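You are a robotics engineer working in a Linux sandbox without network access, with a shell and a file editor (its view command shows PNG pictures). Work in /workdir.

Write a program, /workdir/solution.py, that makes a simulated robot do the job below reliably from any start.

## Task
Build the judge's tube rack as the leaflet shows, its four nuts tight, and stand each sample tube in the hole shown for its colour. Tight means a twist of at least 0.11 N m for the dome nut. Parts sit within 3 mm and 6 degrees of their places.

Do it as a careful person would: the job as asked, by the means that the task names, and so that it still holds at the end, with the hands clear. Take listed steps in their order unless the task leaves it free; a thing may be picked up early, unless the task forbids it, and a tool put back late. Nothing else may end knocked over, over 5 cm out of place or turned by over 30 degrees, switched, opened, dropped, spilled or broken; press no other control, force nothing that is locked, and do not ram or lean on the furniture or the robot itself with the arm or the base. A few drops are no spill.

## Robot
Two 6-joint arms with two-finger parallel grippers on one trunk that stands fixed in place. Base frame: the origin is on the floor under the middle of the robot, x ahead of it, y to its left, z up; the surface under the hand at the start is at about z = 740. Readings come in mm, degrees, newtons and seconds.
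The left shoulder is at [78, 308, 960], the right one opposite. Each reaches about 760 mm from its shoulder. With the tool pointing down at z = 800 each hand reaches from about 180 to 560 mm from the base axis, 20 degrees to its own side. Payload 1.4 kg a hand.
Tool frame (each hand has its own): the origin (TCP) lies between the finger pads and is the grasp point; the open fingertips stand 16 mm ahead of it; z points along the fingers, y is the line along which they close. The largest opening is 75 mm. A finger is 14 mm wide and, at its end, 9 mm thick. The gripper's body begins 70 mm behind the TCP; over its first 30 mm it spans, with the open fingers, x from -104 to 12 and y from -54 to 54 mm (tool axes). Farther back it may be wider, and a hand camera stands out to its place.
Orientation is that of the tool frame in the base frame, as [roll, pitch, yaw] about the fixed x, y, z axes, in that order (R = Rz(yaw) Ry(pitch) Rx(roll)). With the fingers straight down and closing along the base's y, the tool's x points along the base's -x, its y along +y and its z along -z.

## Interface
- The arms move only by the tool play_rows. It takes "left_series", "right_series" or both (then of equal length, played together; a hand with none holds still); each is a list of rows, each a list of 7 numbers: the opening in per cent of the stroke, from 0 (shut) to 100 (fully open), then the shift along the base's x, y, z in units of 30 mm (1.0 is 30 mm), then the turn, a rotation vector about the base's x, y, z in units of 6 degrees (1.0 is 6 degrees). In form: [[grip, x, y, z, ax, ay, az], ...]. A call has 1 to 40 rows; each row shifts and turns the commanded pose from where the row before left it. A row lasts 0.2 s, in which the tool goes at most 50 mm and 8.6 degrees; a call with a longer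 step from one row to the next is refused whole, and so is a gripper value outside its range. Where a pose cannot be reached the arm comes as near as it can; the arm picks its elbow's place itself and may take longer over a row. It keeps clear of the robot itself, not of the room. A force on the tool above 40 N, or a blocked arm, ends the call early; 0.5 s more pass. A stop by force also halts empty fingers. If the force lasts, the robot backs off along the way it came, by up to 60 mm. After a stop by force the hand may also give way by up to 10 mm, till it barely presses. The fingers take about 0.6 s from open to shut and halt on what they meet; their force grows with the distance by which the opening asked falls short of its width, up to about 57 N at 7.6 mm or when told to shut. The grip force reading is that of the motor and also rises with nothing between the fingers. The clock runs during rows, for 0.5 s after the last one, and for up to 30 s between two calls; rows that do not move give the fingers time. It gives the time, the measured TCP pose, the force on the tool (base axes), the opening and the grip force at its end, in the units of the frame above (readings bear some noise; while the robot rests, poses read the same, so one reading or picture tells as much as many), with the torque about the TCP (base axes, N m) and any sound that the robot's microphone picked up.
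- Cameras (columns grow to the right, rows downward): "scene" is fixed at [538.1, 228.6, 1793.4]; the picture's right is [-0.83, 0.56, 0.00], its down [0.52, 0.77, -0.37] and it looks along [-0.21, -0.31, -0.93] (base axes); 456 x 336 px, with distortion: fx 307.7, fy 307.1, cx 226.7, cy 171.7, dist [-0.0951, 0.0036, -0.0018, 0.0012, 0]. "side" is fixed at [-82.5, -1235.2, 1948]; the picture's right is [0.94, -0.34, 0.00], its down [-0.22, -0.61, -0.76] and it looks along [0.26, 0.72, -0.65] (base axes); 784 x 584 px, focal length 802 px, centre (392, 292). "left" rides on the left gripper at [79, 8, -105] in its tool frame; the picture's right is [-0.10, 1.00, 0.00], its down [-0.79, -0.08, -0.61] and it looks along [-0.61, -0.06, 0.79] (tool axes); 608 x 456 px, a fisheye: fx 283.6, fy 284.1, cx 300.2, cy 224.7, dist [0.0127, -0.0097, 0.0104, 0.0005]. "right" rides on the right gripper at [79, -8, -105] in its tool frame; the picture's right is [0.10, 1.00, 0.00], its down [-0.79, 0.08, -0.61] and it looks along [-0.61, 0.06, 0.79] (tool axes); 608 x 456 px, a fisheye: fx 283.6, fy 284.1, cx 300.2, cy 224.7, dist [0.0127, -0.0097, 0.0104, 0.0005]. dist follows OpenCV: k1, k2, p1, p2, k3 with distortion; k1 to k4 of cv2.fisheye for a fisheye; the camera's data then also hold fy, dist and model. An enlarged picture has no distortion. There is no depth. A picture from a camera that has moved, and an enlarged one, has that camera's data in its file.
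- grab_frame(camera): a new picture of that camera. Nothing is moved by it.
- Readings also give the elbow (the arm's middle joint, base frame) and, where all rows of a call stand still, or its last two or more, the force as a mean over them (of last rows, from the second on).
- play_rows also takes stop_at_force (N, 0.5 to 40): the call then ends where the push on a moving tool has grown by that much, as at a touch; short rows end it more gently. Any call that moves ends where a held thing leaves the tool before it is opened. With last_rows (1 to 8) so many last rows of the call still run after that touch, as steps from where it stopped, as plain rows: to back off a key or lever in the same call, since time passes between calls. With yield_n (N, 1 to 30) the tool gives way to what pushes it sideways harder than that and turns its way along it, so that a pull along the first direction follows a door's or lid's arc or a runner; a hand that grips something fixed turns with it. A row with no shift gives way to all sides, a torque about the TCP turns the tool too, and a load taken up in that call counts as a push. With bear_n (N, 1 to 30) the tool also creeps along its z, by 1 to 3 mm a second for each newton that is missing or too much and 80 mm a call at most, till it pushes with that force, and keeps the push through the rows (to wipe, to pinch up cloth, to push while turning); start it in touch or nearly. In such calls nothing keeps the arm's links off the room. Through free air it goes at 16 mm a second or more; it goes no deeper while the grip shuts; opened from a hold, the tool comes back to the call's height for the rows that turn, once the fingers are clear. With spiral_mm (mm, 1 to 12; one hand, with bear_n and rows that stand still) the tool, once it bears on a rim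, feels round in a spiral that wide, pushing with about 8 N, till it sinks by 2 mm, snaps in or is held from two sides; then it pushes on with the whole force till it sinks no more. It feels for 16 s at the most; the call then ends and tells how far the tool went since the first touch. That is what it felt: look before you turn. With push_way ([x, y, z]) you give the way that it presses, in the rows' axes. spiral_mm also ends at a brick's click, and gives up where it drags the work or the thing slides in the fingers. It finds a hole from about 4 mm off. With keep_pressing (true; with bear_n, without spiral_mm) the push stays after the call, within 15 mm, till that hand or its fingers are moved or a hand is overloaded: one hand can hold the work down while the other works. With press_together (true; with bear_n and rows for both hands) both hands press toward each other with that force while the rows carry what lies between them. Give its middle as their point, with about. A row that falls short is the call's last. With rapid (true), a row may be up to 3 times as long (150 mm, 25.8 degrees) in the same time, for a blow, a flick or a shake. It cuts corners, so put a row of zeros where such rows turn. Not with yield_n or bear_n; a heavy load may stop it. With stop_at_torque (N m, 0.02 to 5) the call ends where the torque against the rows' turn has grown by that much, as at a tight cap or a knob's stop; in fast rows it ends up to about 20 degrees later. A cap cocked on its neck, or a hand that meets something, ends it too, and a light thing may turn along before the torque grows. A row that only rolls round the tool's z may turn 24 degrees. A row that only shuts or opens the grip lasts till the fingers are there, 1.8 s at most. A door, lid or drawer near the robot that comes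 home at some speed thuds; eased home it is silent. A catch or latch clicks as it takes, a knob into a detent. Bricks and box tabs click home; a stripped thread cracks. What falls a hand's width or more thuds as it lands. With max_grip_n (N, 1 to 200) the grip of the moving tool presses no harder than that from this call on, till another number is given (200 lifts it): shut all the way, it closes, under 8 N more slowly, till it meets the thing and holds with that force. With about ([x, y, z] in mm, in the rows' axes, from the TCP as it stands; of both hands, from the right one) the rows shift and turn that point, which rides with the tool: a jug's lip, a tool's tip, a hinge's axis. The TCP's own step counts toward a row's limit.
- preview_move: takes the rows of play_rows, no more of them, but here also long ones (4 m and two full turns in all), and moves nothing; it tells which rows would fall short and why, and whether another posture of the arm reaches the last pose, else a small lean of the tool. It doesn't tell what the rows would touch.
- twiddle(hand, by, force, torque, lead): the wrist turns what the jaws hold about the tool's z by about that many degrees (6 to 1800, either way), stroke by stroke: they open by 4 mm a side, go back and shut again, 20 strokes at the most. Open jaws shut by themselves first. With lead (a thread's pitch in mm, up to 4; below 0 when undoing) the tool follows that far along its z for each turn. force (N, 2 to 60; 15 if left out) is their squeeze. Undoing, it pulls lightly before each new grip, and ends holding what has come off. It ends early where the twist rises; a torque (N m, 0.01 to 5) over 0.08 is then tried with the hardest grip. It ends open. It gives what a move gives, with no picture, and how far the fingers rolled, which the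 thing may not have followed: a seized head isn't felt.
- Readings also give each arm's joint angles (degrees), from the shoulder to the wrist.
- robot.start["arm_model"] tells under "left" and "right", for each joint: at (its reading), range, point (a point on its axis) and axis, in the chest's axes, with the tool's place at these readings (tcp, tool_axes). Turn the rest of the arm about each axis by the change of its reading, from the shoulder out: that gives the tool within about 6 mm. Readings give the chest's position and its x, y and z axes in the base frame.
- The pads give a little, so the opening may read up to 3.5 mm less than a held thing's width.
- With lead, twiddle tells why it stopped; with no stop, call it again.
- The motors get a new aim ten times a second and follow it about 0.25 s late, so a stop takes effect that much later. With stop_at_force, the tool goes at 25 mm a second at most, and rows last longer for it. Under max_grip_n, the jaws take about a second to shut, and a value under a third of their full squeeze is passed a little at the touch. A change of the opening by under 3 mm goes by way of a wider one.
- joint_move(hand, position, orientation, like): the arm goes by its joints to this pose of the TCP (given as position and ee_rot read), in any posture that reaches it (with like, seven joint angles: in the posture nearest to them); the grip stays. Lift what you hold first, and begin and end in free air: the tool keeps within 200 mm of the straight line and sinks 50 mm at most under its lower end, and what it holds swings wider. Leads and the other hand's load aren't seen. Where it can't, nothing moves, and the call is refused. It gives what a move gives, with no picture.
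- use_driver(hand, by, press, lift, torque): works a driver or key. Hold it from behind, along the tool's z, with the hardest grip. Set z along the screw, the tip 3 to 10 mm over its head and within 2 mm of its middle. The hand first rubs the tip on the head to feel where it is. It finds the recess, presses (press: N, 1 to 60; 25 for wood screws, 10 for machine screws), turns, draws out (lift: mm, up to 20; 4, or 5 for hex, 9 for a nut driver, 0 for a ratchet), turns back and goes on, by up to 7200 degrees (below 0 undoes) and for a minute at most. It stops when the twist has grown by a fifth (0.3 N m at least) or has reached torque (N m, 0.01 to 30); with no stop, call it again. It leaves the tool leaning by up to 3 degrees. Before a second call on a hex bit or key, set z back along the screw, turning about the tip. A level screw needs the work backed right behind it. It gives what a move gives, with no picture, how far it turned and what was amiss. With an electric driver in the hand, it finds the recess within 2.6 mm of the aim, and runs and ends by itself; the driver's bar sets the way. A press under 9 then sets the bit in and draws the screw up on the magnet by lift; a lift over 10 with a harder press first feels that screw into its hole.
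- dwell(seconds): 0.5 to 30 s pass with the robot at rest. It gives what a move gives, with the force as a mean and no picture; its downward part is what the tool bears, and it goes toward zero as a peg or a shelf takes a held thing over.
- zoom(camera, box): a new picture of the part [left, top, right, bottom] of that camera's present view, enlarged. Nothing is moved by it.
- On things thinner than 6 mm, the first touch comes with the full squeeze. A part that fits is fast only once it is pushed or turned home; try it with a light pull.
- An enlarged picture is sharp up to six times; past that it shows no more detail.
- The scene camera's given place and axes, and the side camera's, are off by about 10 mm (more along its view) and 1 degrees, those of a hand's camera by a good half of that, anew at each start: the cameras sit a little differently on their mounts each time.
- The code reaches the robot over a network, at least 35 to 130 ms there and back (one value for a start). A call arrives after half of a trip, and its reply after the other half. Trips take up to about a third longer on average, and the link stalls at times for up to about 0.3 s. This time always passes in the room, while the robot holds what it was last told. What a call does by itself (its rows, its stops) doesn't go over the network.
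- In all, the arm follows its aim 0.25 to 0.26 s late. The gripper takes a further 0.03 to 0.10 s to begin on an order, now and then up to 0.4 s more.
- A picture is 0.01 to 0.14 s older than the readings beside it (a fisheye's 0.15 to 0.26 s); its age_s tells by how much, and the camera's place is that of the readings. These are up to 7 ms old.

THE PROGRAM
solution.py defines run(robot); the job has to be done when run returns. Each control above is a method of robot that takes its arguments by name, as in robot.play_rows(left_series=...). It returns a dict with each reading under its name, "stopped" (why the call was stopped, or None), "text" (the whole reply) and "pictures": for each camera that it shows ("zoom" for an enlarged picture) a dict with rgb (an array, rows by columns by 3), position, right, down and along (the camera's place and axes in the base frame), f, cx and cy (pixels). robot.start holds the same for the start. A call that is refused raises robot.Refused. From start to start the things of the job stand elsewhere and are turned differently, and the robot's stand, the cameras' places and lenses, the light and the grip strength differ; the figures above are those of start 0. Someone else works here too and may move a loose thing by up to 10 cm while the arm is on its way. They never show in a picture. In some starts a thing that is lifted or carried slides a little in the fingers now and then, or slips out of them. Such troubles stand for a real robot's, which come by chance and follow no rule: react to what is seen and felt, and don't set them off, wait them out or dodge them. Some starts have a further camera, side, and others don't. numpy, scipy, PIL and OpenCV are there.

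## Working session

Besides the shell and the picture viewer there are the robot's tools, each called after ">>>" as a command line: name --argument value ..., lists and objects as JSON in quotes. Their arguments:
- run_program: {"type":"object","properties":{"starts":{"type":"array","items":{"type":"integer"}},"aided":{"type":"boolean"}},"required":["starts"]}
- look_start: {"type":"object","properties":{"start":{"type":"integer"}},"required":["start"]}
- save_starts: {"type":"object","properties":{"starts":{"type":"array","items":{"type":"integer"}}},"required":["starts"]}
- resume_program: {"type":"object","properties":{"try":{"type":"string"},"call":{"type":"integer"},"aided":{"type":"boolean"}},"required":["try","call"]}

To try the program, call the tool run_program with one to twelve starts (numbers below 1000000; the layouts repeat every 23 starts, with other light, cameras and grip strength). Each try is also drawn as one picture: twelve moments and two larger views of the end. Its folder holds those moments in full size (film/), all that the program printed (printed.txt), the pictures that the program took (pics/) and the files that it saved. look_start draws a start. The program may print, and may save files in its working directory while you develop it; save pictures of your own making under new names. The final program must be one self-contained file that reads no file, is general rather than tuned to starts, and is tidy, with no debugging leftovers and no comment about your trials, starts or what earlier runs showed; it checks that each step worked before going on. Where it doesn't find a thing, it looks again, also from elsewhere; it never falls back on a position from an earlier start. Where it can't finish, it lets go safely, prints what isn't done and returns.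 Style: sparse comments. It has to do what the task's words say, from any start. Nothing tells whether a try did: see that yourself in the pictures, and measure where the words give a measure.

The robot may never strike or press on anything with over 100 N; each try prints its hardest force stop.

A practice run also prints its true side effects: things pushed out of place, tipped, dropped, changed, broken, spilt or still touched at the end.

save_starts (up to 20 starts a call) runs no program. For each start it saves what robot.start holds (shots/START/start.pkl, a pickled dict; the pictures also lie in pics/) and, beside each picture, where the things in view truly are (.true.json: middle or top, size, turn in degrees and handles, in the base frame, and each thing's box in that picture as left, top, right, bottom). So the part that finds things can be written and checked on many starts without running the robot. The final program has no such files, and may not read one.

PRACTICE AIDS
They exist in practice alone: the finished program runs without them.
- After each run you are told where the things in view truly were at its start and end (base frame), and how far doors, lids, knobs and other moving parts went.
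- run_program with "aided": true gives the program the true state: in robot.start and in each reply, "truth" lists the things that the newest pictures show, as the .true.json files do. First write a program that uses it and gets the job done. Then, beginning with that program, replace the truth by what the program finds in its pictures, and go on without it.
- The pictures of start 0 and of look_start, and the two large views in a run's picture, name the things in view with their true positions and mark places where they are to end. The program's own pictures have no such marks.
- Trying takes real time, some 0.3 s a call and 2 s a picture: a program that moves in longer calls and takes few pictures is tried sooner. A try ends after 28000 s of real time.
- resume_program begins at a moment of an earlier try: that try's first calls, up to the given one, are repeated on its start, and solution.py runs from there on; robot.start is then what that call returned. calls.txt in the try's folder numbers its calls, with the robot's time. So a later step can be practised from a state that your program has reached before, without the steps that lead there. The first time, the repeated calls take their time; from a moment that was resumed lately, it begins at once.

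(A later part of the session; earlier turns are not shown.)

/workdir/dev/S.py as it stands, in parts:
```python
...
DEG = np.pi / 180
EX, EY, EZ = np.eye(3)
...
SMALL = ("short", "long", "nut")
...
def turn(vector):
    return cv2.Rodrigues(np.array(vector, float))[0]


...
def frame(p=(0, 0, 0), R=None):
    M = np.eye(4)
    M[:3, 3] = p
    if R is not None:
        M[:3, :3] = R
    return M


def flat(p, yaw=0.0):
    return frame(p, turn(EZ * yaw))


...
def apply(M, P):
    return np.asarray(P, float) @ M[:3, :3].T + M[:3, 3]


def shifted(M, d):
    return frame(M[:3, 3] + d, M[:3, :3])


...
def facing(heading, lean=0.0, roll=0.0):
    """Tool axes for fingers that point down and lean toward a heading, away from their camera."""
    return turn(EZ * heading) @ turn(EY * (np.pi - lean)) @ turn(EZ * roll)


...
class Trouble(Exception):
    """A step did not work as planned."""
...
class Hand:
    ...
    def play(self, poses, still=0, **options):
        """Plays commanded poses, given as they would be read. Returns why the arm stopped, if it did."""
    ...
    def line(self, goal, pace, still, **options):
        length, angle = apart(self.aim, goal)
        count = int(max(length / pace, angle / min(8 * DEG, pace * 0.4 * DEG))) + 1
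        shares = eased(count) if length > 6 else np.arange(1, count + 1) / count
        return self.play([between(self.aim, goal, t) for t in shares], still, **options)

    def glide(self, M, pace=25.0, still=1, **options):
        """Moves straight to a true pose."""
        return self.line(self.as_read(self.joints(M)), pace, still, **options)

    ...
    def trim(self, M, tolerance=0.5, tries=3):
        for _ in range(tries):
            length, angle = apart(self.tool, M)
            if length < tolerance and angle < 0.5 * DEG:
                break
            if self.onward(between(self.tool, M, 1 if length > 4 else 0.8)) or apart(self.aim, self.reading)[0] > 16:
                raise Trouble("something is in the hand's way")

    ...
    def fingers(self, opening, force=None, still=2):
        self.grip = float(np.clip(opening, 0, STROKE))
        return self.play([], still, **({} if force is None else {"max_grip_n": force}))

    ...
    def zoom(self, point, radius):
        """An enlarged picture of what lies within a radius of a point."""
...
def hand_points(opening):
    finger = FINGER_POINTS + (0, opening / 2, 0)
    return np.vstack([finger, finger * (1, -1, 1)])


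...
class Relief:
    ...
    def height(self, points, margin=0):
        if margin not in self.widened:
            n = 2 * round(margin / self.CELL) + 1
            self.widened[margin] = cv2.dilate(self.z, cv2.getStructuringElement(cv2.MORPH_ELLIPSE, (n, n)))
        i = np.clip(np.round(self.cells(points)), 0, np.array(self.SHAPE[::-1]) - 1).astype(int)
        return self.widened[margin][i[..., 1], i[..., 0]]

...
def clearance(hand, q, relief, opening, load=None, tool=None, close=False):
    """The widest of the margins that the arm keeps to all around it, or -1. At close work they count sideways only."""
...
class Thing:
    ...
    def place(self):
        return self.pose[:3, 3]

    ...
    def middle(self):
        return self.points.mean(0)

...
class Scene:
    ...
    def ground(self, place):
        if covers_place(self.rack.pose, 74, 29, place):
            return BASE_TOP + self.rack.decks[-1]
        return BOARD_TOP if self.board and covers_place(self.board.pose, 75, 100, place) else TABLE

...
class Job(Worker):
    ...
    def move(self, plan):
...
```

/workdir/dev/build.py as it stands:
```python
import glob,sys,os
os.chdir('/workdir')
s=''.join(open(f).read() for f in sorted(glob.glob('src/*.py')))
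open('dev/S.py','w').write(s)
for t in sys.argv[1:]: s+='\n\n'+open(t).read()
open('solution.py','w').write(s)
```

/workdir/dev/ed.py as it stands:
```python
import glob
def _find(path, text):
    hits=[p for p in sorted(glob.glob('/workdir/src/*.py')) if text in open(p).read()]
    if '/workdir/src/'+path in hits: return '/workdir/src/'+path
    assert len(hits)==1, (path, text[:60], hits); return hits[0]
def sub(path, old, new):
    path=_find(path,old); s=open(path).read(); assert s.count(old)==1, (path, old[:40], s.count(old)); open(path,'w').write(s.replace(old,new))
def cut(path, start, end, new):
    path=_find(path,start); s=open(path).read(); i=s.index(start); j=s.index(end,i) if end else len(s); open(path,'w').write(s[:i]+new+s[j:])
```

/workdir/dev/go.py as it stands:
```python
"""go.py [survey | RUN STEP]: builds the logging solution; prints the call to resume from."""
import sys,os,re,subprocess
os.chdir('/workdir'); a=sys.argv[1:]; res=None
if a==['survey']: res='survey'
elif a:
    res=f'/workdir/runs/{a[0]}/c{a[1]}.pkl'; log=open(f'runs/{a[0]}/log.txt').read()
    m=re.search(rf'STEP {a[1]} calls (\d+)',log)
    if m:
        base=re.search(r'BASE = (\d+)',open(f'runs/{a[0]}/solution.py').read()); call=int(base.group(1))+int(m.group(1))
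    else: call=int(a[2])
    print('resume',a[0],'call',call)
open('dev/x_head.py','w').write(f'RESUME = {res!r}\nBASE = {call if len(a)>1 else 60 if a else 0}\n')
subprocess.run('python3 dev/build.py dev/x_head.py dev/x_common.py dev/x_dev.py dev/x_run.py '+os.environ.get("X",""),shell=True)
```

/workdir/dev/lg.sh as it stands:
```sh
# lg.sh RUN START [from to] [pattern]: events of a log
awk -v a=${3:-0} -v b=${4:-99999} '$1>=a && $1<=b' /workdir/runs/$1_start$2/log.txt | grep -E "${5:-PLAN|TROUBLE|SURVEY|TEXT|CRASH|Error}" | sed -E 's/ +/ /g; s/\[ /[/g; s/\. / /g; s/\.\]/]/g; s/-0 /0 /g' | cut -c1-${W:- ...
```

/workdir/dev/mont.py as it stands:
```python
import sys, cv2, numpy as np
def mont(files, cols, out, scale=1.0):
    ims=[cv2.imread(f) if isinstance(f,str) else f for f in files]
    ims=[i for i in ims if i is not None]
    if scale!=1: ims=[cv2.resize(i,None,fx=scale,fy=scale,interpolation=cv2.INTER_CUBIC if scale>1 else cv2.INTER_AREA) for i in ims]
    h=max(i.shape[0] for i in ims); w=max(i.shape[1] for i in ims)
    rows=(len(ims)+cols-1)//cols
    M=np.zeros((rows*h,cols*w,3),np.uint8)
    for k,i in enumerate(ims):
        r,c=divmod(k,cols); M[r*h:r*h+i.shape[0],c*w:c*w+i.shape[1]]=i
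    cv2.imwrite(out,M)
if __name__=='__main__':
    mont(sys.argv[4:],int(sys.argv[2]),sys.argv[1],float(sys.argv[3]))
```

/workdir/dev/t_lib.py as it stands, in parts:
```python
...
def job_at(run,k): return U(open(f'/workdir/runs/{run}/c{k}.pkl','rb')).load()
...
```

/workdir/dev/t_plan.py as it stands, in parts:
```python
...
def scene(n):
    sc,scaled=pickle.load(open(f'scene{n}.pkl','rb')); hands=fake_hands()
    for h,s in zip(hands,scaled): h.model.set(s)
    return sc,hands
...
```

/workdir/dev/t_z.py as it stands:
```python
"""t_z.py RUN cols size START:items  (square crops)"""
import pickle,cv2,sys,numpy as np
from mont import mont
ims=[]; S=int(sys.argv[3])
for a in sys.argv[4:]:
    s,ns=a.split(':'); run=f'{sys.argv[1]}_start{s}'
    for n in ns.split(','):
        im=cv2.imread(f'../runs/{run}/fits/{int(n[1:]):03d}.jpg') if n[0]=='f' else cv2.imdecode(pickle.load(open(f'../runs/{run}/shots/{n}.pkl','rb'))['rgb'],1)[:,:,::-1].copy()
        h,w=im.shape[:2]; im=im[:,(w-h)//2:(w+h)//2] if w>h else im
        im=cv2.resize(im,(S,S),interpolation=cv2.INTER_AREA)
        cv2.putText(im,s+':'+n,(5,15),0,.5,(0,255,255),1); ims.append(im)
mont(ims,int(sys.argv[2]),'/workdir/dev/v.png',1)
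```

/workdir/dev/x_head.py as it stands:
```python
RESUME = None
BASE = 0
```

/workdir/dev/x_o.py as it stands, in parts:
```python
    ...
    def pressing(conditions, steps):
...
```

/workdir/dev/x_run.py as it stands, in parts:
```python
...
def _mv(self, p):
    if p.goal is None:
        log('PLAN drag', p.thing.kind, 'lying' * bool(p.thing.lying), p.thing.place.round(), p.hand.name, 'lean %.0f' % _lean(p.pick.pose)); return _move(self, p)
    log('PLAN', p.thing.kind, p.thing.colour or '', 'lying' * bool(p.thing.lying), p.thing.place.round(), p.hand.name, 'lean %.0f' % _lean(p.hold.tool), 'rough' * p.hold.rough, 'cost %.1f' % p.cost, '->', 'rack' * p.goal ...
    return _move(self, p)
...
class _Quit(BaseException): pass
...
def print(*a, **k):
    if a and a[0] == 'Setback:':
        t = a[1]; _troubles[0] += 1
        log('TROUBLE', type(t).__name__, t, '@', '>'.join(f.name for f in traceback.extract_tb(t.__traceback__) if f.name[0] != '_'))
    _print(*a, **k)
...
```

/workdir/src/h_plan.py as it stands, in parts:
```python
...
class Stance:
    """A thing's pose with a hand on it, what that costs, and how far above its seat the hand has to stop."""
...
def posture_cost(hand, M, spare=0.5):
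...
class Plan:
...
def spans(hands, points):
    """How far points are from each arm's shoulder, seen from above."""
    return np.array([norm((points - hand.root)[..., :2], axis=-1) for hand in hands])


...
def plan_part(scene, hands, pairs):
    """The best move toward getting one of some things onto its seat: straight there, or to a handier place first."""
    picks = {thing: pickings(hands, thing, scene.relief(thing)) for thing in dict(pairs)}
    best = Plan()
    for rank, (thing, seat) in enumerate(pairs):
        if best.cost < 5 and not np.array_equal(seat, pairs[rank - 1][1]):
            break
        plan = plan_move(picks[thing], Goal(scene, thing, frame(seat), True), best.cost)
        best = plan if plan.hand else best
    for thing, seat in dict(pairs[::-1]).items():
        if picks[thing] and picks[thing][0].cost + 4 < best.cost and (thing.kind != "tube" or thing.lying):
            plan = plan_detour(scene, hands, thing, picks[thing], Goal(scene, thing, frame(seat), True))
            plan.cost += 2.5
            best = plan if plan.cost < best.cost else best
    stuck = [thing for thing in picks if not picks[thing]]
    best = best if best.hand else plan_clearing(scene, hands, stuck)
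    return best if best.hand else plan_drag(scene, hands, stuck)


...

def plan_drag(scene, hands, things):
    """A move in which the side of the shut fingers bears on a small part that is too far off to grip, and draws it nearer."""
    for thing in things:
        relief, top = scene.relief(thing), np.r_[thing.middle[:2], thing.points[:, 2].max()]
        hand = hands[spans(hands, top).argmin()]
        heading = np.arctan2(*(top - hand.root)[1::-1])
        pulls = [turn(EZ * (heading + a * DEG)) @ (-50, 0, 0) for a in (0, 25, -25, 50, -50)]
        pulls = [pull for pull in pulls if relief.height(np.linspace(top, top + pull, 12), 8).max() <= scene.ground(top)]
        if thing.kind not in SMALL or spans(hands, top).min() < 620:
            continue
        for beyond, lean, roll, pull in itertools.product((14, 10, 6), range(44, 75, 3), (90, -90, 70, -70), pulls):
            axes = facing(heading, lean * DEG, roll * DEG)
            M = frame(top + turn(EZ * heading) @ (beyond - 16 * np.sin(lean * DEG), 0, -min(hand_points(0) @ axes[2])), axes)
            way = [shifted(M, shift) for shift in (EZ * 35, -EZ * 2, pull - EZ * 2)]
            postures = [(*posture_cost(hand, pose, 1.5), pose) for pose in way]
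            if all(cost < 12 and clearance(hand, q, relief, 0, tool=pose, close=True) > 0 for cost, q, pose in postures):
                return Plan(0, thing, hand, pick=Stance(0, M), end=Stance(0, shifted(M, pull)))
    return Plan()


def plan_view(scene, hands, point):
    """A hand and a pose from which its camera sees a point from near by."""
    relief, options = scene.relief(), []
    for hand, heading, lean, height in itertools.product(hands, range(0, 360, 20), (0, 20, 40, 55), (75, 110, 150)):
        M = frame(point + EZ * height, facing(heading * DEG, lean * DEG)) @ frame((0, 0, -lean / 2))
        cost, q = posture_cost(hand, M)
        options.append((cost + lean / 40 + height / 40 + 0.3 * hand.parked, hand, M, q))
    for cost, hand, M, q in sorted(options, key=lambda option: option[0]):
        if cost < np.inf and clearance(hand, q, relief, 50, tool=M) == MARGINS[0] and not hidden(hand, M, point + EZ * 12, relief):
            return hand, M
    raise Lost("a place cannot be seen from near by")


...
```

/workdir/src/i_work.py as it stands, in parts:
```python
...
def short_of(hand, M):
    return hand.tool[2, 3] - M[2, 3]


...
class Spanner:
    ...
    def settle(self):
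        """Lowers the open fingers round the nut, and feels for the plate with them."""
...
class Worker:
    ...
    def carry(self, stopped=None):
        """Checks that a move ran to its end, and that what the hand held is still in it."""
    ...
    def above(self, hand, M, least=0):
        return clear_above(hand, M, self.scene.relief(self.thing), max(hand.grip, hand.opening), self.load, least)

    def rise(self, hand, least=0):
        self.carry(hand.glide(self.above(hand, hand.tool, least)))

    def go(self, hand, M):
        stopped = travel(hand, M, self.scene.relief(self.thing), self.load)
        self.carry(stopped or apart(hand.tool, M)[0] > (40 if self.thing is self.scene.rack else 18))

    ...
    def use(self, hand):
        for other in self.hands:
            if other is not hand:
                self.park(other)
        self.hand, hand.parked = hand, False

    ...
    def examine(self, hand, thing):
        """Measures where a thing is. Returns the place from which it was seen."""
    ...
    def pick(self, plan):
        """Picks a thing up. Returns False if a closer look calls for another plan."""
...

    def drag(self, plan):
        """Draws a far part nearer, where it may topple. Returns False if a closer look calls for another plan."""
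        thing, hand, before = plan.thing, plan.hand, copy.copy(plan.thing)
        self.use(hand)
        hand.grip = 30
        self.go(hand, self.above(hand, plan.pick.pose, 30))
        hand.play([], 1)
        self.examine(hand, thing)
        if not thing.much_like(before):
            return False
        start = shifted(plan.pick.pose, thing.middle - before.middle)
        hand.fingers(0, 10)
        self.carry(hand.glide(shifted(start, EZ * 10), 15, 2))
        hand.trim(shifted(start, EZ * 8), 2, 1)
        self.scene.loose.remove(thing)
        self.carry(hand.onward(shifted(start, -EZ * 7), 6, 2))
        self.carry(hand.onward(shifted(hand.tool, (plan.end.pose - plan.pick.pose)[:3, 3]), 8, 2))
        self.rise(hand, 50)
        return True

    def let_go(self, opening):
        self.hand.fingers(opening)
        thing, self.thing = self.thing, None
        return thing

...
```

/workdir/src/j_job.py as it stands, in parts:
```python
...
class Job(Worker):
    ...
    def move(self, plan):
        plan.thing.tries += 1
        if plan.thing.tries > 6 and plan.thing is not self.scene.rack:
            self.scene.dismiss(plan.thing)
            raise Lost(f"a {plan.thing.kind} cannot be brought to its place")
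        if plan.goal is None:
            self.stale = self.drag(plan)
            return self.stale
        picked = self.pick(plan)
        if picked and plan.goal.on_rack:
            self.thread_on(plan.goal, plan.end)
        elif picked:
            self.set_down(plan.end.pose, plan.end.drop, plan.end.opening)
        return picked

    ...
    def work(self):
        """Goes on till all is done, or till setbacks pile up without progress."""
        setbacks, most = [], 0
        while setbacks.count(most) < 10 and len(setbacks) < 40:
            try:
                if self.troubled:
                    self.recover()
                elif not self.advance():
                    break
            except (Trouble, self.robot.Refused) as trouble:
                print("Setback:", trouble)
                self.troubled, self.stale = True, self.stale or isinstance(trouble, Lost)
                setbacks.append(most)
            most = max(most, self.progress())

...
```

```bash
cd /workdir; cat > /tmp/e6.py <<'EOF'
from ed import *
cut('h_plan.py','def plan_drag(','def plan_view(','''def plan_drag(scene, hands, thing):
    """A move in which the side of the shut fingers bears on a small part that is too far off to grip, and draws it nearer."""
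    hand, relief = hands[spans(hands, thing.middle).argmin()], scene.relief(thing)
    heading = np.arctan2(*(thing.middle - hand.root)[1::-1])
    ahead = flat((*thing.middle[:2], 0), heading)
    far, _, top = apply(inv(ahead), thing.points).max(0)
    pulls = [turn(EZ * (heading + a * DEG)) @ (-45, 0, 0) for a in (0, 25, -25, 50, -50)]
    pulls = [pull for pull in pulls if relief.height(np.linspace(0, pull, 12) + thing.middle, 8).max() <= scene.ground(thing.middle)]
    for beyond, lean, roll, pull in itertools.product(BEYONDS, np.arange(44, 75, 2) * DEG, ROLLS, pulls):
        axes = facing(0, lean, roll * DEG)
        points = hand_points(0) @ axes.T
        tip = points[points[:, 2] < points[:, 2].min() + 1].mean(0)
        M = ahead @ frame((far + beyond, 0, top) - tip, axes)
        way = [shifted(M, shift) for shift in (EZ * 35, -EZ * 4, pull - EZ * 8)]
        postures = [(*posture_cost(hand, pose, 1.5), pose) for pose in way]
        if all(cost < 12 and clearance(hand, q, relief, 0, tool=pose, close=True) > 2 for cost, q, pose in postures):
            return Plan(0, thing, hand, pick=Stance(0, M), end=Stance(0, shifted(M, pull)))
    return Plan()


BEYONDS, ROLLS = (5, 2, -1), (90, -90, 70, -70)


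''')
sub('h_plan.py','''    return best if best.hand else plan_drag(scene, hands, stuck)
''','''    for thing in stuck:
        if not best.hand and thing.kind in SMALL and spans(hands, thing.middle).min() > 620:
            best = plan_drag(scene, hands, thing)
    return best
''')
cut('i_work.py','    def drag(self','    def let_go(self','''    def drag(self, plan):
        """Draws a far part nearer. A tall one is only tipped over, since it would be shot away by pressing."""
        thing, hand = plan.thing, plan.hand
        self.use(hand)
        hand.grip = 30
        self.go(hand, self.above(hand, plan.pick.pose, 30))
        hand.play([], 1)
        self.examine(hand, thing)
        plan = plan_drag(self.scene, [hand], thing)
        if not plan.hand:
            raise Trouble(f"a {thing.kind} is out of reach")
        start, pull = plan.pick.pose, (plan.end.pose - plan.pick.pose)[:3, 3]
        self.go(hand, shifted(start, EZ * 30))
        hand.fingers(0, 10)
        self.carry(hand.glide(shifted(start, EZ * 10), 15, 2))
        hand.trim(shifted(start, EZ * 8), 2, 1)
        self.scene.loose.remove(thing)
        self.carry(hand.line(shifted(hand.aim, -EZ * (short_of(hand, start) + 7)), 6, 2))
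        if thing.kind == "long" and not thing.lying:
            hand.aim = hand.reading
        self.carry(hand.line(shifted(hand.aim, pull), 8, 2))
        self.rise(hand, 50)

''')
sub('j_job.py','''            self.stale = self.drag(plan)
            return self.stale
''','''            self.stale = True
            return self.drag(plan)
''')
EOF
PYTHONPATH=dev python3 /tmp/e6.py; python3 dev/build.py; cd dev; python3 - <<'EOF'
import t_lib
from t_lib import *
for rolls in ((90,-90,70,-70),(60,-60),(45,-45)):
  t_lib.ROLLS=rolls
  for run,k,xy in (('038_start4',4,(767,108)),('038_start36',8,(752,41)),('038_start12',34,(738,-8)),('038_start12',6,(750,108))):
    job=job_at(run,k); sc=job.scene
    t=min(sc.loose,key=lambda t:norm(t.place[:2]-xy)); t.settle()
    t0=time.time(); p=plan_drag(sc,job.hands,t)
    print(rolls,run,t.kind,t.place.round(),'span %.0f'%spans(job.hands,t.middle).min(),'%.1fs'%(time.time()-t0),end=' ')
    if not p.hand: print('none'); continue
    M=p.pick.pose; print(p.hand.name,'lean %.0f'%np.degrees(np.arccos(-M[2,2])),'tip %.1f'%(norm((apply(M,EZ*16)-t.middle)[:2])),(posture_cost(p.hand,M)[1]/DEG).round(),(p.end.pose-M)[:3,3].round())
EOF
```

```text
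(90, -90, 70, -70) 038_start4 short [767. 108. 740.] span 733 0.6s left lean 62 tip 16.3 [-18.  93.  27.   0.  -1.  90.] [-19.  41.   0.]
(90, -90, 70, -70) 038_start36 long [752.  41. 740.] span 739 0.7s left lean 64 tip 16.2 [-25.  90.  28.  -4.  -3.  91.] [-42.  16.   0.]
(90, -90, 70, -70) 038_start12 nut [738.  -8. 740.] span 738 4.1s none
(90, -90, 70, -70) 038_start12 short [754. 109. 740.] span 720 0.4s left lean 54 tip 15.7 [-12.  90.  26.  12.   4. -88.] [-44.  -8.   0.]
(60, -60) 038_start4 short [767. 108. 740.] span 733 1.1s left lean 64 tip 14.1 [-10.  92.  24.   1.   6. -56.] [-44.  -8.   0.]
(60, -60) 038_start36 long [752.  41. 740.] span 739 0.5s left lean 68 tip 18.5 [-25.  91.  24.  -5.  -3.  61.] [-42.  16.   0.]
(60, -60) 038_start12 nut [738.  -8. 740.] span 738 0.9s right lean 66 tip 16.3 [ 26.  92.  26.  -1.   3. -57.] [-41. -18.   0.]
(60, -60) 038_start12 short [754. 109. 740.] span 720 0.3s left lean 58 tip 16.9 [-20.  91.  22.  11.  -2.  58.] [-43.  12.   0.]
(45, -45) 038_start4 short [767. 108. 740.] span 733 1.9s none
(45, -45) 038_start36 long [752.  41. 740.] span 739 0.4s left lean 70 tip 17.2 [-24.  89.  29. -10.  -2.  46.] [-42.  16.   0.]
(45, -45) 038_start12 nut [738.  -8. 740.] span 738 2.0s none
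(45, -45) 038_start12 short [754. 109. 740.] span 720 0.3s left lean 60 tip 16.6 [-19.  89.  25.   7.  -2.  43.] [-43.  12.   0.]
```

```bash
cd /workdir; sed -i 's/for beyond, lean, roll, pull in itertools.product(BEYONDS, np.arange(44, 75, 2) \* DEG, ROLLS, pulls)/for beyond, lean, pull, roll in itertools.product(BEYONDS, np.arange(44, 75, 2) * DEG, pulls, ROLLS)/; s/BEYONDS, ROLLS = (5, 2, -1)/BEYONDS, ROLLS = (4, 1, -2)/' src/h_plan.py; cat > dev/x_dr.py <<'EOF'
ROLLS = (60, -60)
def _advance(self):
    sc = self.scene
    t = max((t for t in sc.loose if t.kind in SMALL), key=lambda t: spans(self.hands, t.middle).min()); t.settle()
    self.move(plan_drag(sc, self.hands, t))
    self.hand.fingers(40); self.hand.zoom(t.middle, 70)
    raise _Quit()
EOF
X=dev/x_dr.py python3 dev/go.py 038_start36 8
```

```text
resume 038_start36 call 94
```

>>> resume_program --try "038_start36" --call 94

```text
start 36: the program ran to its end; ended at 203 s after 14 calls; force stops 0; side effects: none; picture: runs/039_start36/film.png
truly, at the start (base frame, mm): rack base middle [413.0, -125.0, 779.0], turned 29.0 degrees; short spacer middle [580.0, 342.0, 747.0], turned -29.0 degrees; long spacer middle [349.0, 263.0, 759.0], turned 144.0 degrees; short spacer middle [451.0, 63.0, 747.0], turned -107.0 degrees; long spacer middle [619.0, 256.0, 759.0], turned -130.0 degrees; short spacer middle [585.0, 85.0, 746.0], turned -1.0 degrees; long spacer middle [755.0, 36.0, 759.0], turned -52.0 degrees; short spacer middle [574.0, -227.0, 747.0], turned -10.0 degrees; long spacer middle [358.0, 205.0, 759.0], turned 117.0 degrees; holed acrylic plate middle [574.0, -20.0, 756.0], turned -97.0 degrees; holed acrylic plate middle [663.0, -30.0, 756.0], turned -97.0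 degrees; blue-capped sample tube middle [468.0, -340.0, 802.0], turned -118.0 degrees; blue-capped sample tube middle [403.0, -357.0, 802.0], turned -118.0 degrees; green-capped sample tube middle [445.0, -277.0, 802.0], turned -118.0 degrees; green-capped sample tube middle [447.0, -380.0, 802.0], turned -118.0 degrees; yellow-capped sample tube middle [490.0, -301.0, 802.0], turned -118.0 degrees
truly, at the end (base frame, mm): rack base middle [413.0, -125.0, 779.0], turned 29.0 degrees; short spacer middle [580.0, 342.0, 747.0], turned -29.0 degrees; long spacer middle [349.0, 263.0, 759.0], turned 144.0 degrees; short spacer middle [451.0, 63.0, 747.0], turned -107.0 degrees; long spacer middle [619.0, 256.0, 759.0], turned -130.0 degrees; short spacer middle [585.0, 85.0, 746.0], turned -1.0 degrees; long spacer middle [755.0, 36.0, 759.0], turned -52.0 degrees; short spacer middle [574.0, -227.0, 747.0], turned -10.0 degrees; long spacer middle [358.0, 205.0, 759.0], turned 117.0 degrees; holed acrylic plate middle [574.0, -20.0, 756.0], turned -97.0 degrees; holed acrylic plate middle [663.0, -30.0, 756.0], turned -97.0 degrees; blue-capped sample tube middle [468.0, -340.0, 802.0], turned -118.0 degrees; blue-capped sample tube middle [403.0, -357.0, 802.0], turned -118.0 degrees; green-capped sample tube middle [445.0, -277.0, 802.0], turned -118.0 degrees; green-capped sample tube middle [447.0, -380.0, 802.0], turned -118.0 degrees; yellow-capped sample tube middle [490.0, -301.0, 802.0], turned -118.0 degrees
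quit
```

```bash
cd /workdir; W=170 bash dev/lg.sh 039 36 160 296 .; ls runs/039_start36/shots runs/039_start36/film; cd dev; python3 t_z.py 039 3 600 36:0,1
```

```text
 179 CHECKPOINT c1 time 179.2 cpu 1
 179 STEP 1 calls 0 parts 0 wall 144
 179 PLAN drag long [752 41 740] left lean 68
 185 l go.travel [751.3 38.9 832.2] lag [-2.1 1.4 0.6] F [-6 3 2] M -0.03 -0.01 -0.05 yaw 82 op 29.5 
 186 l move.drag [751.2 38.9 832.9] lag [-2.1 1.4 0.6] F [-5 3 1] M 0.0 0.01 0.0 yaw 82 op 29.5 
 189 fit001 examine_part.search_part pic0 0.82 [-1.1 1.6 1 0 0 0.1] 38 82 32 30 29
 189 l go.travel [753.1 39.4 822.4] lag [-0.6 0.5 0.8] F [1 0 0] M -0.01 0.03 0.01 yaw 82 op 29.5 
 192 l drag.fingers [752.8 38.3 821.6] lag [-0.8 0 -0.1] F [0 0 -0] M 0.01 0.02 -0.01 yaw 82 op 0.0 
 194 l glide.line [753.4 38.4 802.5] lag [-0.4 -0.4 1 ] F [-6 2 2] M 0.0 0.01 0.0 yaw 82 op 0.0 
 195 l onward.line [752.8 39.2 800.3] lag [-1.2 0 1.1] F [-4 2 2] M 0.01 -0.01 0.0 yaw 82 op 0.0 
 197 l drag.line [756.9 37.7 790.5] lag [2.4 -1.1 7.1] F [5 -2 0] M -0.01 0.07 0.01 yaw 81 op 0.0 
 200 l drag.line [709.3 55.3 780.6] lag [-4 1.7 -10.7] F [2 -1 -1] M 0.05 0.03 -0.04 yaw 82 op 0.0 
 202 l glide.line [706 57.9 821.1] lag [-3.4 1.5 -8.9] F [4 -2 -2] M -0.02 -0.01 0.01 yaw 83 op 0.0 
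 203 l work.fingers [706.3 58 822 ] lag [-3.2 1.7 -8.2] F [3 -2 -2] M -0.04 -0.07 -0.01 yaw 83 op 39.9 
 203 QUIT
 203 END calls 14 cpu 3 wall 175
runs/039_start36/film:
00_0s.png
01_14s.png
02_31s.png
03_43s.png
04_56s.png
05_68s.png
06_88s.png
07_124s.png
08_140s.png
09_156s.png
10_189s.png
11_203s.png

runs/039_start36/shots:
0.pkl
1.pkl
```

View /workdir/dev/v.png

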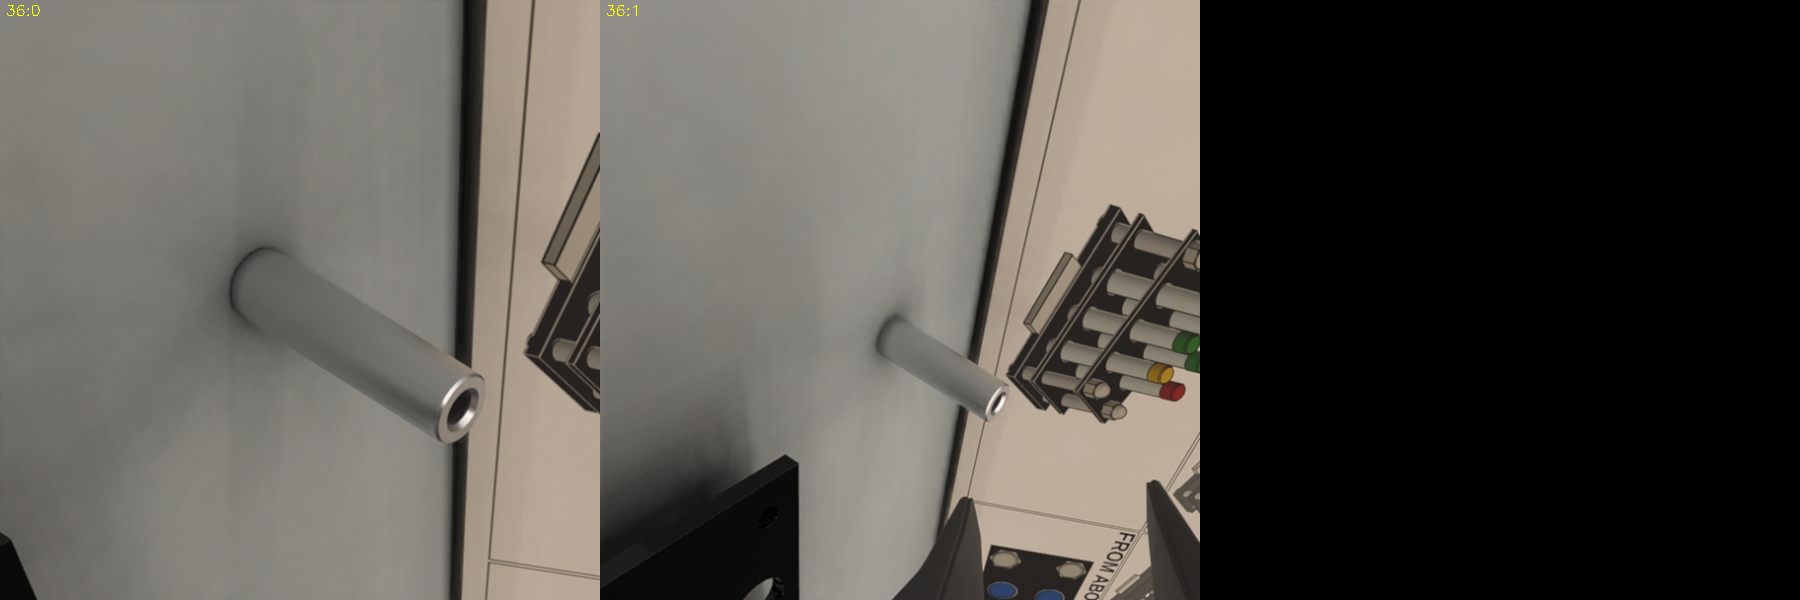

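```bash
cd /workdir; W=170 bash dev/lg.sh 038 4 170 186 'line';echo; W=170 bash dev/lg.sh 038 4 320 340 'line'; echo; W=170 bash dev/lg.sh 038 27 372 400 'line'; echo;  W=170 bash dev/lg.sh 038 12 200 222 'line'; echo; W=170 bash dev/lg.sh 038 13 388 415 'line'; echo; W=170 bash dev/lg.sh 038 36 534 560 'line'; tail -8 runs/039_start36/calls.txt | cut -c1-250
```

```text
 181 l glide.line [769.8 108.7 776.7] lag [-1.5 -0.5 -0.1] F [5 -1 -1] M 0.01 0.03 0.02 yaw 75 op 0.0 
 182 l onward.line [770.4 108.3 772.5] lag [-2.2 -0.9 -2.9] F [6 -2 -2] M 0.07 0.05 -0.02 yaw 75 op 0.0 
 184 l onward.line [786.8 104.8 801.6] lag [14.1 -5.1 38.9] F [1 -1 8] M -0.03 0.1 -0.01 yaw 75 op 0.0 

 326 l glide.line [729.4 126.6 777.1] lag [-0.2 1.5 -2.6] F [-3 0 1] M 0.01 0.06 0.02 yaw 76 op 0.3 
 328 l onward.line [731.9 124.1 766.3] lag [2.3 0.5 1 ] F [-5 1 2] M -0.03 -0.07 0.01 yaw 75 op 0.3 
 331 l onward.line [686.4 135.2 769.7] lag [5.1 -1.2 4 ] F [2 0 -0] M -0.04 -0.09 -0.07 yaw 75 op 0.3 
 333 l glide.line [687.2 137.5 814.7] lag [0.4 0 -3.8] F [4 -1 -1] M -0.05 0.01 0.03 yaw 75 op 0.3 
 334 l glide.line [687.2 137.5 820 ] lag [0 0.2 -4.6] F [0 0 -1] M 0.0 -0.01 0.02 yaw 75 op 0.3 

 400 l glide.line [770.3 109.4 776.6] lag [-1.1 0.5 -0.2] F [4 -2 1] M 0.01 0.08 -0.01 yaw 75 op 0.1 

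 200 l glide.line [749.5 109.6 815 ] lag [-0.5 -0.8 -3.3] F [5 -1 -3] M 0.0 0.04 0.02 yaw -106 op 10.1 
 208 l glide.line [755.4 109.6 777.9] lag [-0.3 1.3 -0.5] F [-2 1 2] M 0.05 0.06 0.02 yaw -106 op 0.1 
 210 l onward.line [759 106.4 768 ] lag [3.2 -0.6 6 ] F [-2 1 3] M 0.03 -0.01 -0.01 yaw -105 op 0.1 
 213 l onward.line [711.2 118 768.1] lag [3.5 -2.4 5.9] F [-8 2 3] M -0.07 -0.06 0.07 yaw -105 op 0.1 
 215 l glide.line [709.9 114.6 814.6] lag [-0.4 -0.3 -2.2] F [0 -1 -1] M 0.01 -0.07 -0.02 yaw -105 op 0.1 
 217 l glide.line [709.6 115.1 823.3] lag [-0.4 0.1 -1.5] F [3 -1 -2] M -0.03 -0.06 0.03 yaw -105 op 0.1 

 388 l glide.line [348.2 0.2 807.9] lag [-0.4 -0.5 -0.7] F [1 0 -2] M -0.03 -0.03 0.02 yaw 135 op 20.9 
 408 l glide.line [743.6 46.1 776.4] lag [-0.5 0.3 1.3] F [-7 2 2] M 0.02 -0.08 -0.02 yaw -110 op 0.0 
 409 l onward.line [743.7 45.3 772.1] lag [-0.9 -0.3 -0.3] F [6 -2 -1] M 0.0 0.0 -0.03 yaw -110 op 0.0 
 411 l onward.line [748.3 44.7 767.9] lag [3.1 -1.4 9.6] F [8 -3 -2] M 0.11 0.14 0.02 yaw -110 op 0.0 
 414 l onward.line [727.8 91.6 758.6] lag [-0.3 -1.4 0.2] F [-3 1 1] M -0.06 -0.03 0.01 yaw -110 op 0.0 

 546 l glide.line [752.3 45.2 802.9] lag [-0.2 0.3 2.2] F [-7 2 1] M -0.02 -0.03 0.02 yaw 70 op 0.0 
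 548 l onward.line [752.6 45.1 798.4] lag [-0.1 0.4 1.8] F [-6 4 2] M -0.01 -0.02 0.03 yaw 70 op 0.0 
 550 l onward.line [755.1 43.3 790.4] lag [2.2 -1.1 8.5] F [-5 2 4] M -0.04 -0.03 0.01 yaw 70 op 0.0 
 552 l onward.line [704.4 62.2 779.6] lag [-1.3 0.3 -2.6] F [4 -2 -2] M 0.01 0.04 0.0 yaw 70 op 0.0 
 554 l glide.line [704.3 62.2 826 ] lag [-0.2 0.1 -2.7] F [2 -1 -2] M -0.02 -0.01 -0.04 yaw 70 op 0.0 
 555 l glide.line [704 62.1 834 ] lag [-0.3 0 -2.2] F [5 -2 -2] M 0.01 0.02 0.0 yaw 70 op 0.0 
101 192.3 s play_rows
102 194.2 s play_rows
103 195.2 s play_rows
104 197.2 s play_rows
105 199.8 s play_rows
106 201.5 s play_rows
107 202.8 s play_rows
108 202.9 s zoom
```

```bash
cd /workdir; cat > /tmp/e7.py <<'EOF'
from ed import *
sub('h_plan.py','np.arange(44, 75, 2) * DEG, pulls','np.arange(44, 81, 2) * DEG, pulls')
sub('h_plan.py','''        way = [shifted(M, shift) for shift in (EZ * 35, -EZ * 4, pull - EZ * 8)]
        postures = [(*posture_cost(hand, pose, 1.5), pose) for pose in way]''','''        way = [shifted(M, shift) for shift in (EZ * 35, -EZ * 4, pull - EZ * 8)]
        postures = [(*posture_cost(hand, pose, SPARE), pose) for pose in way]''')
sub('h_plan.py','BEYONDS, ROLLS = (4, 1, -2), (90, -90, 70, -70)','BEYONDS, ROLLS, SPARE = (4, 1, -2), (90, -90, 70, -70), 6')
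sub('i_work.py','''            hand.aim = hand.reading
        self.carry(hand.line(shifted(hand.aim, pull)''','''            self.carry(hand.line(shifted(hand.aim, EZ * (hand.reading - hand.aim)[2, 3]), 6, 1))
        self.carry(hand.line(shifted(hand.aim, pull)''')
EOF
PYTHONPATH=dev python3 /tmp/e7.py; X=dev/x_dr.py python3 dev/go.py 038_start36 8
```

```text
resume 038_start36 call 94
```

>>> resume_program --try "038_start36" --call 94

```text
start 36: the program ran to its end; ended at 207 s after 14 calls; force stops 0; side effects: none; picture: runs/040_start36/film.png
truly, at the start (base frame, mm): rack base middle [413.0, -125.0, 779.0], turned 29.0 degrees; short spacer middle [580.0, 342.0, 747.0], turned -29.0 degrees; long spacer middle [349.0, 263.0, 759.0], turned 144.0 degrees; short spacer middle [451.0, 63.0, 747.0], turned -107.0 degrees; long spacer middle [619.0, 256.0, 759.0], turned -130.0 degrees; short spacer middle [585.0, 85.0, 746.0], turned -1.0 degrees; long spacer middle [755.0, 36.0, 759.0], turned -52.0 degrees; short spacer middle [574.0, -227.0, 747.0], turned -10.0 degrees; long spacer middle [358.0, 205.0, 759.0], turned 117.0 degrees; holed acrylic plate middle [574.0, -20.0, 756.0], turned -97.0 degrees; holed acrylic plate middle [663.0, -30.0, 756.0], turned -97.0 degrees; blue-capped sample tube middle [468.0, -340.0, 802.0], turned -118.0 degrees; blue-capped sample tube middle [403.0, -357.0, 802.0], turned -118.0 degrees; green-capped sample tube middle [445.0, -277.0, 802.0], turned -118.0 degrees; green-capped sample tube middle [447.0, -380.0, 802.0], turned -118.0 degrees; yellow-capped sample tube middle [490.0, -301.0, 802.0], turned -118.0 degrees
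truly, at the end (base frame, mm): rack base middle [413.0, -125.0, 779.0], turned 29.0 degrees; short spacer middle [580.0, 342.0, 747.0], turned -29.0 degrees; long spacer middle [349.0, 263.0, 759.0], turned 144.0 degrees; short spacer middle [451.0, 63.0, 747.0], turned -107.0 degrees; long spacer middle [619.0, 256.0, 759.0], turned -130.0 degrees; short spacer middle [585.0, 85.0, 746.0], turned -1.0 degrees; long spacer middle [739.0, 45.0, 746.0], turned -119.0 degrees; short spacer middle [574.0, -227.0, 747.0], turned -10.0 degrees; long spacer middle [358.0, 205.0, 759.0], turned 117.0 degrees; holed acrylic plate middle [574.0, -20.0, 756.0], turned -97.0 degrees; holed acrylic plate middle [663.0, -30.0, 756.0], turned -97.0 degrees; blue-capped sample tube middle [468.0, -340.0, 802.0], turned -118.0 degrees; blue-capped sample tube middle [403.0, -357.0, 802.0], turned -118.0 degrees; green-capped sample tube middle [445.0, -277.0, 802.0], turned -118.0 degrees; green-capped sample tube middle [447.0, -380.0, 802.0], turned -118.0 degrees; yellow-capped sample tube middle [490.0, -301.0, 802.0], turned -118.0 degrees
quit
```

```bash
cd /workdir; W=170 bash dev/lg.sh 040 36 160 296 .
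```

```text
 179 CHECKPOINT c1 time 179.2 cpu 1
 179 STEP 1 calls 0 parts 0 wall 1
 179 PLAN drag long [752 41 740] left lean 70
 186 l go.travel [749.3 39.4 830.9] lag [-1.9 1 -0.3] F [-6 2 2] M 0.0 0.02 0.0 yaw 81 op 29.7 
 186 l move.drag [749.2 39.5 831.6] lag [-1.9 1 -0.3] F [-6 3 2] M -0.02 0.02 -0.01 yaw 81 op 29.7 
 194 fit001 examine_part.search_part pic0 0.81 [-1.9 2.1 1 0 0 0.1] 35 81 30 27 29
 194 l go.travel [754.6 44 819.7] lag [-0.7 0.2 -1.5] F [-7 2 2] M 0.03 -0.03 0.02 yaw -121 op 29.7 
 197 l drag.fingers [754 41.5 820.6] lag [-0.5 0.2 -0.8] F [-6 2 2] M -0.01 -0.02 -0.02 yaw -122 op 0.0 
 199 l glide.line [753.9 43.8 799 ] lag [-1.4 -0.1 -2.2] F [7 -3 -1] M 0.01 0.03 0.06 yaw -122 op 0.0 
 201 l drag.line [756.9 43 791.2] lag [1.4 -0.8 4.8] F [6 -2 -2] M 0.07 0.05 0.03 yaw -121 op 0.0 
 202 l drag.line [756 43.7 791.9] lag [0.6 -0.2 0.7] F [7 -2 -2] M 0.02 -0.08 0.04 yaw -121 op 0.0 
 204 l drag.line [711.6 59.6 788.5] lag [-0.8 0.1 -2.7] F [5 -2 -1] M -0.04 0.04 0.06 yaw -122 op 0.0 
 206 l glide.line [710.6 59.8 837.8] lag [-0.9 0.2 -0.7] F [5 -2 -2] M 0.0 -0.01 0.0 yaw -122 op 0.0 
 207 l work.fingers [710.6 59.5 838 ] lag [-1 -0.1 -0.7] F [3 -2 -1] M -0.02 -0.02 -0.01 yaw -122 op 40.0 
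 207 QUIT
 207 END calls 14 cpu 4 wall 33
```

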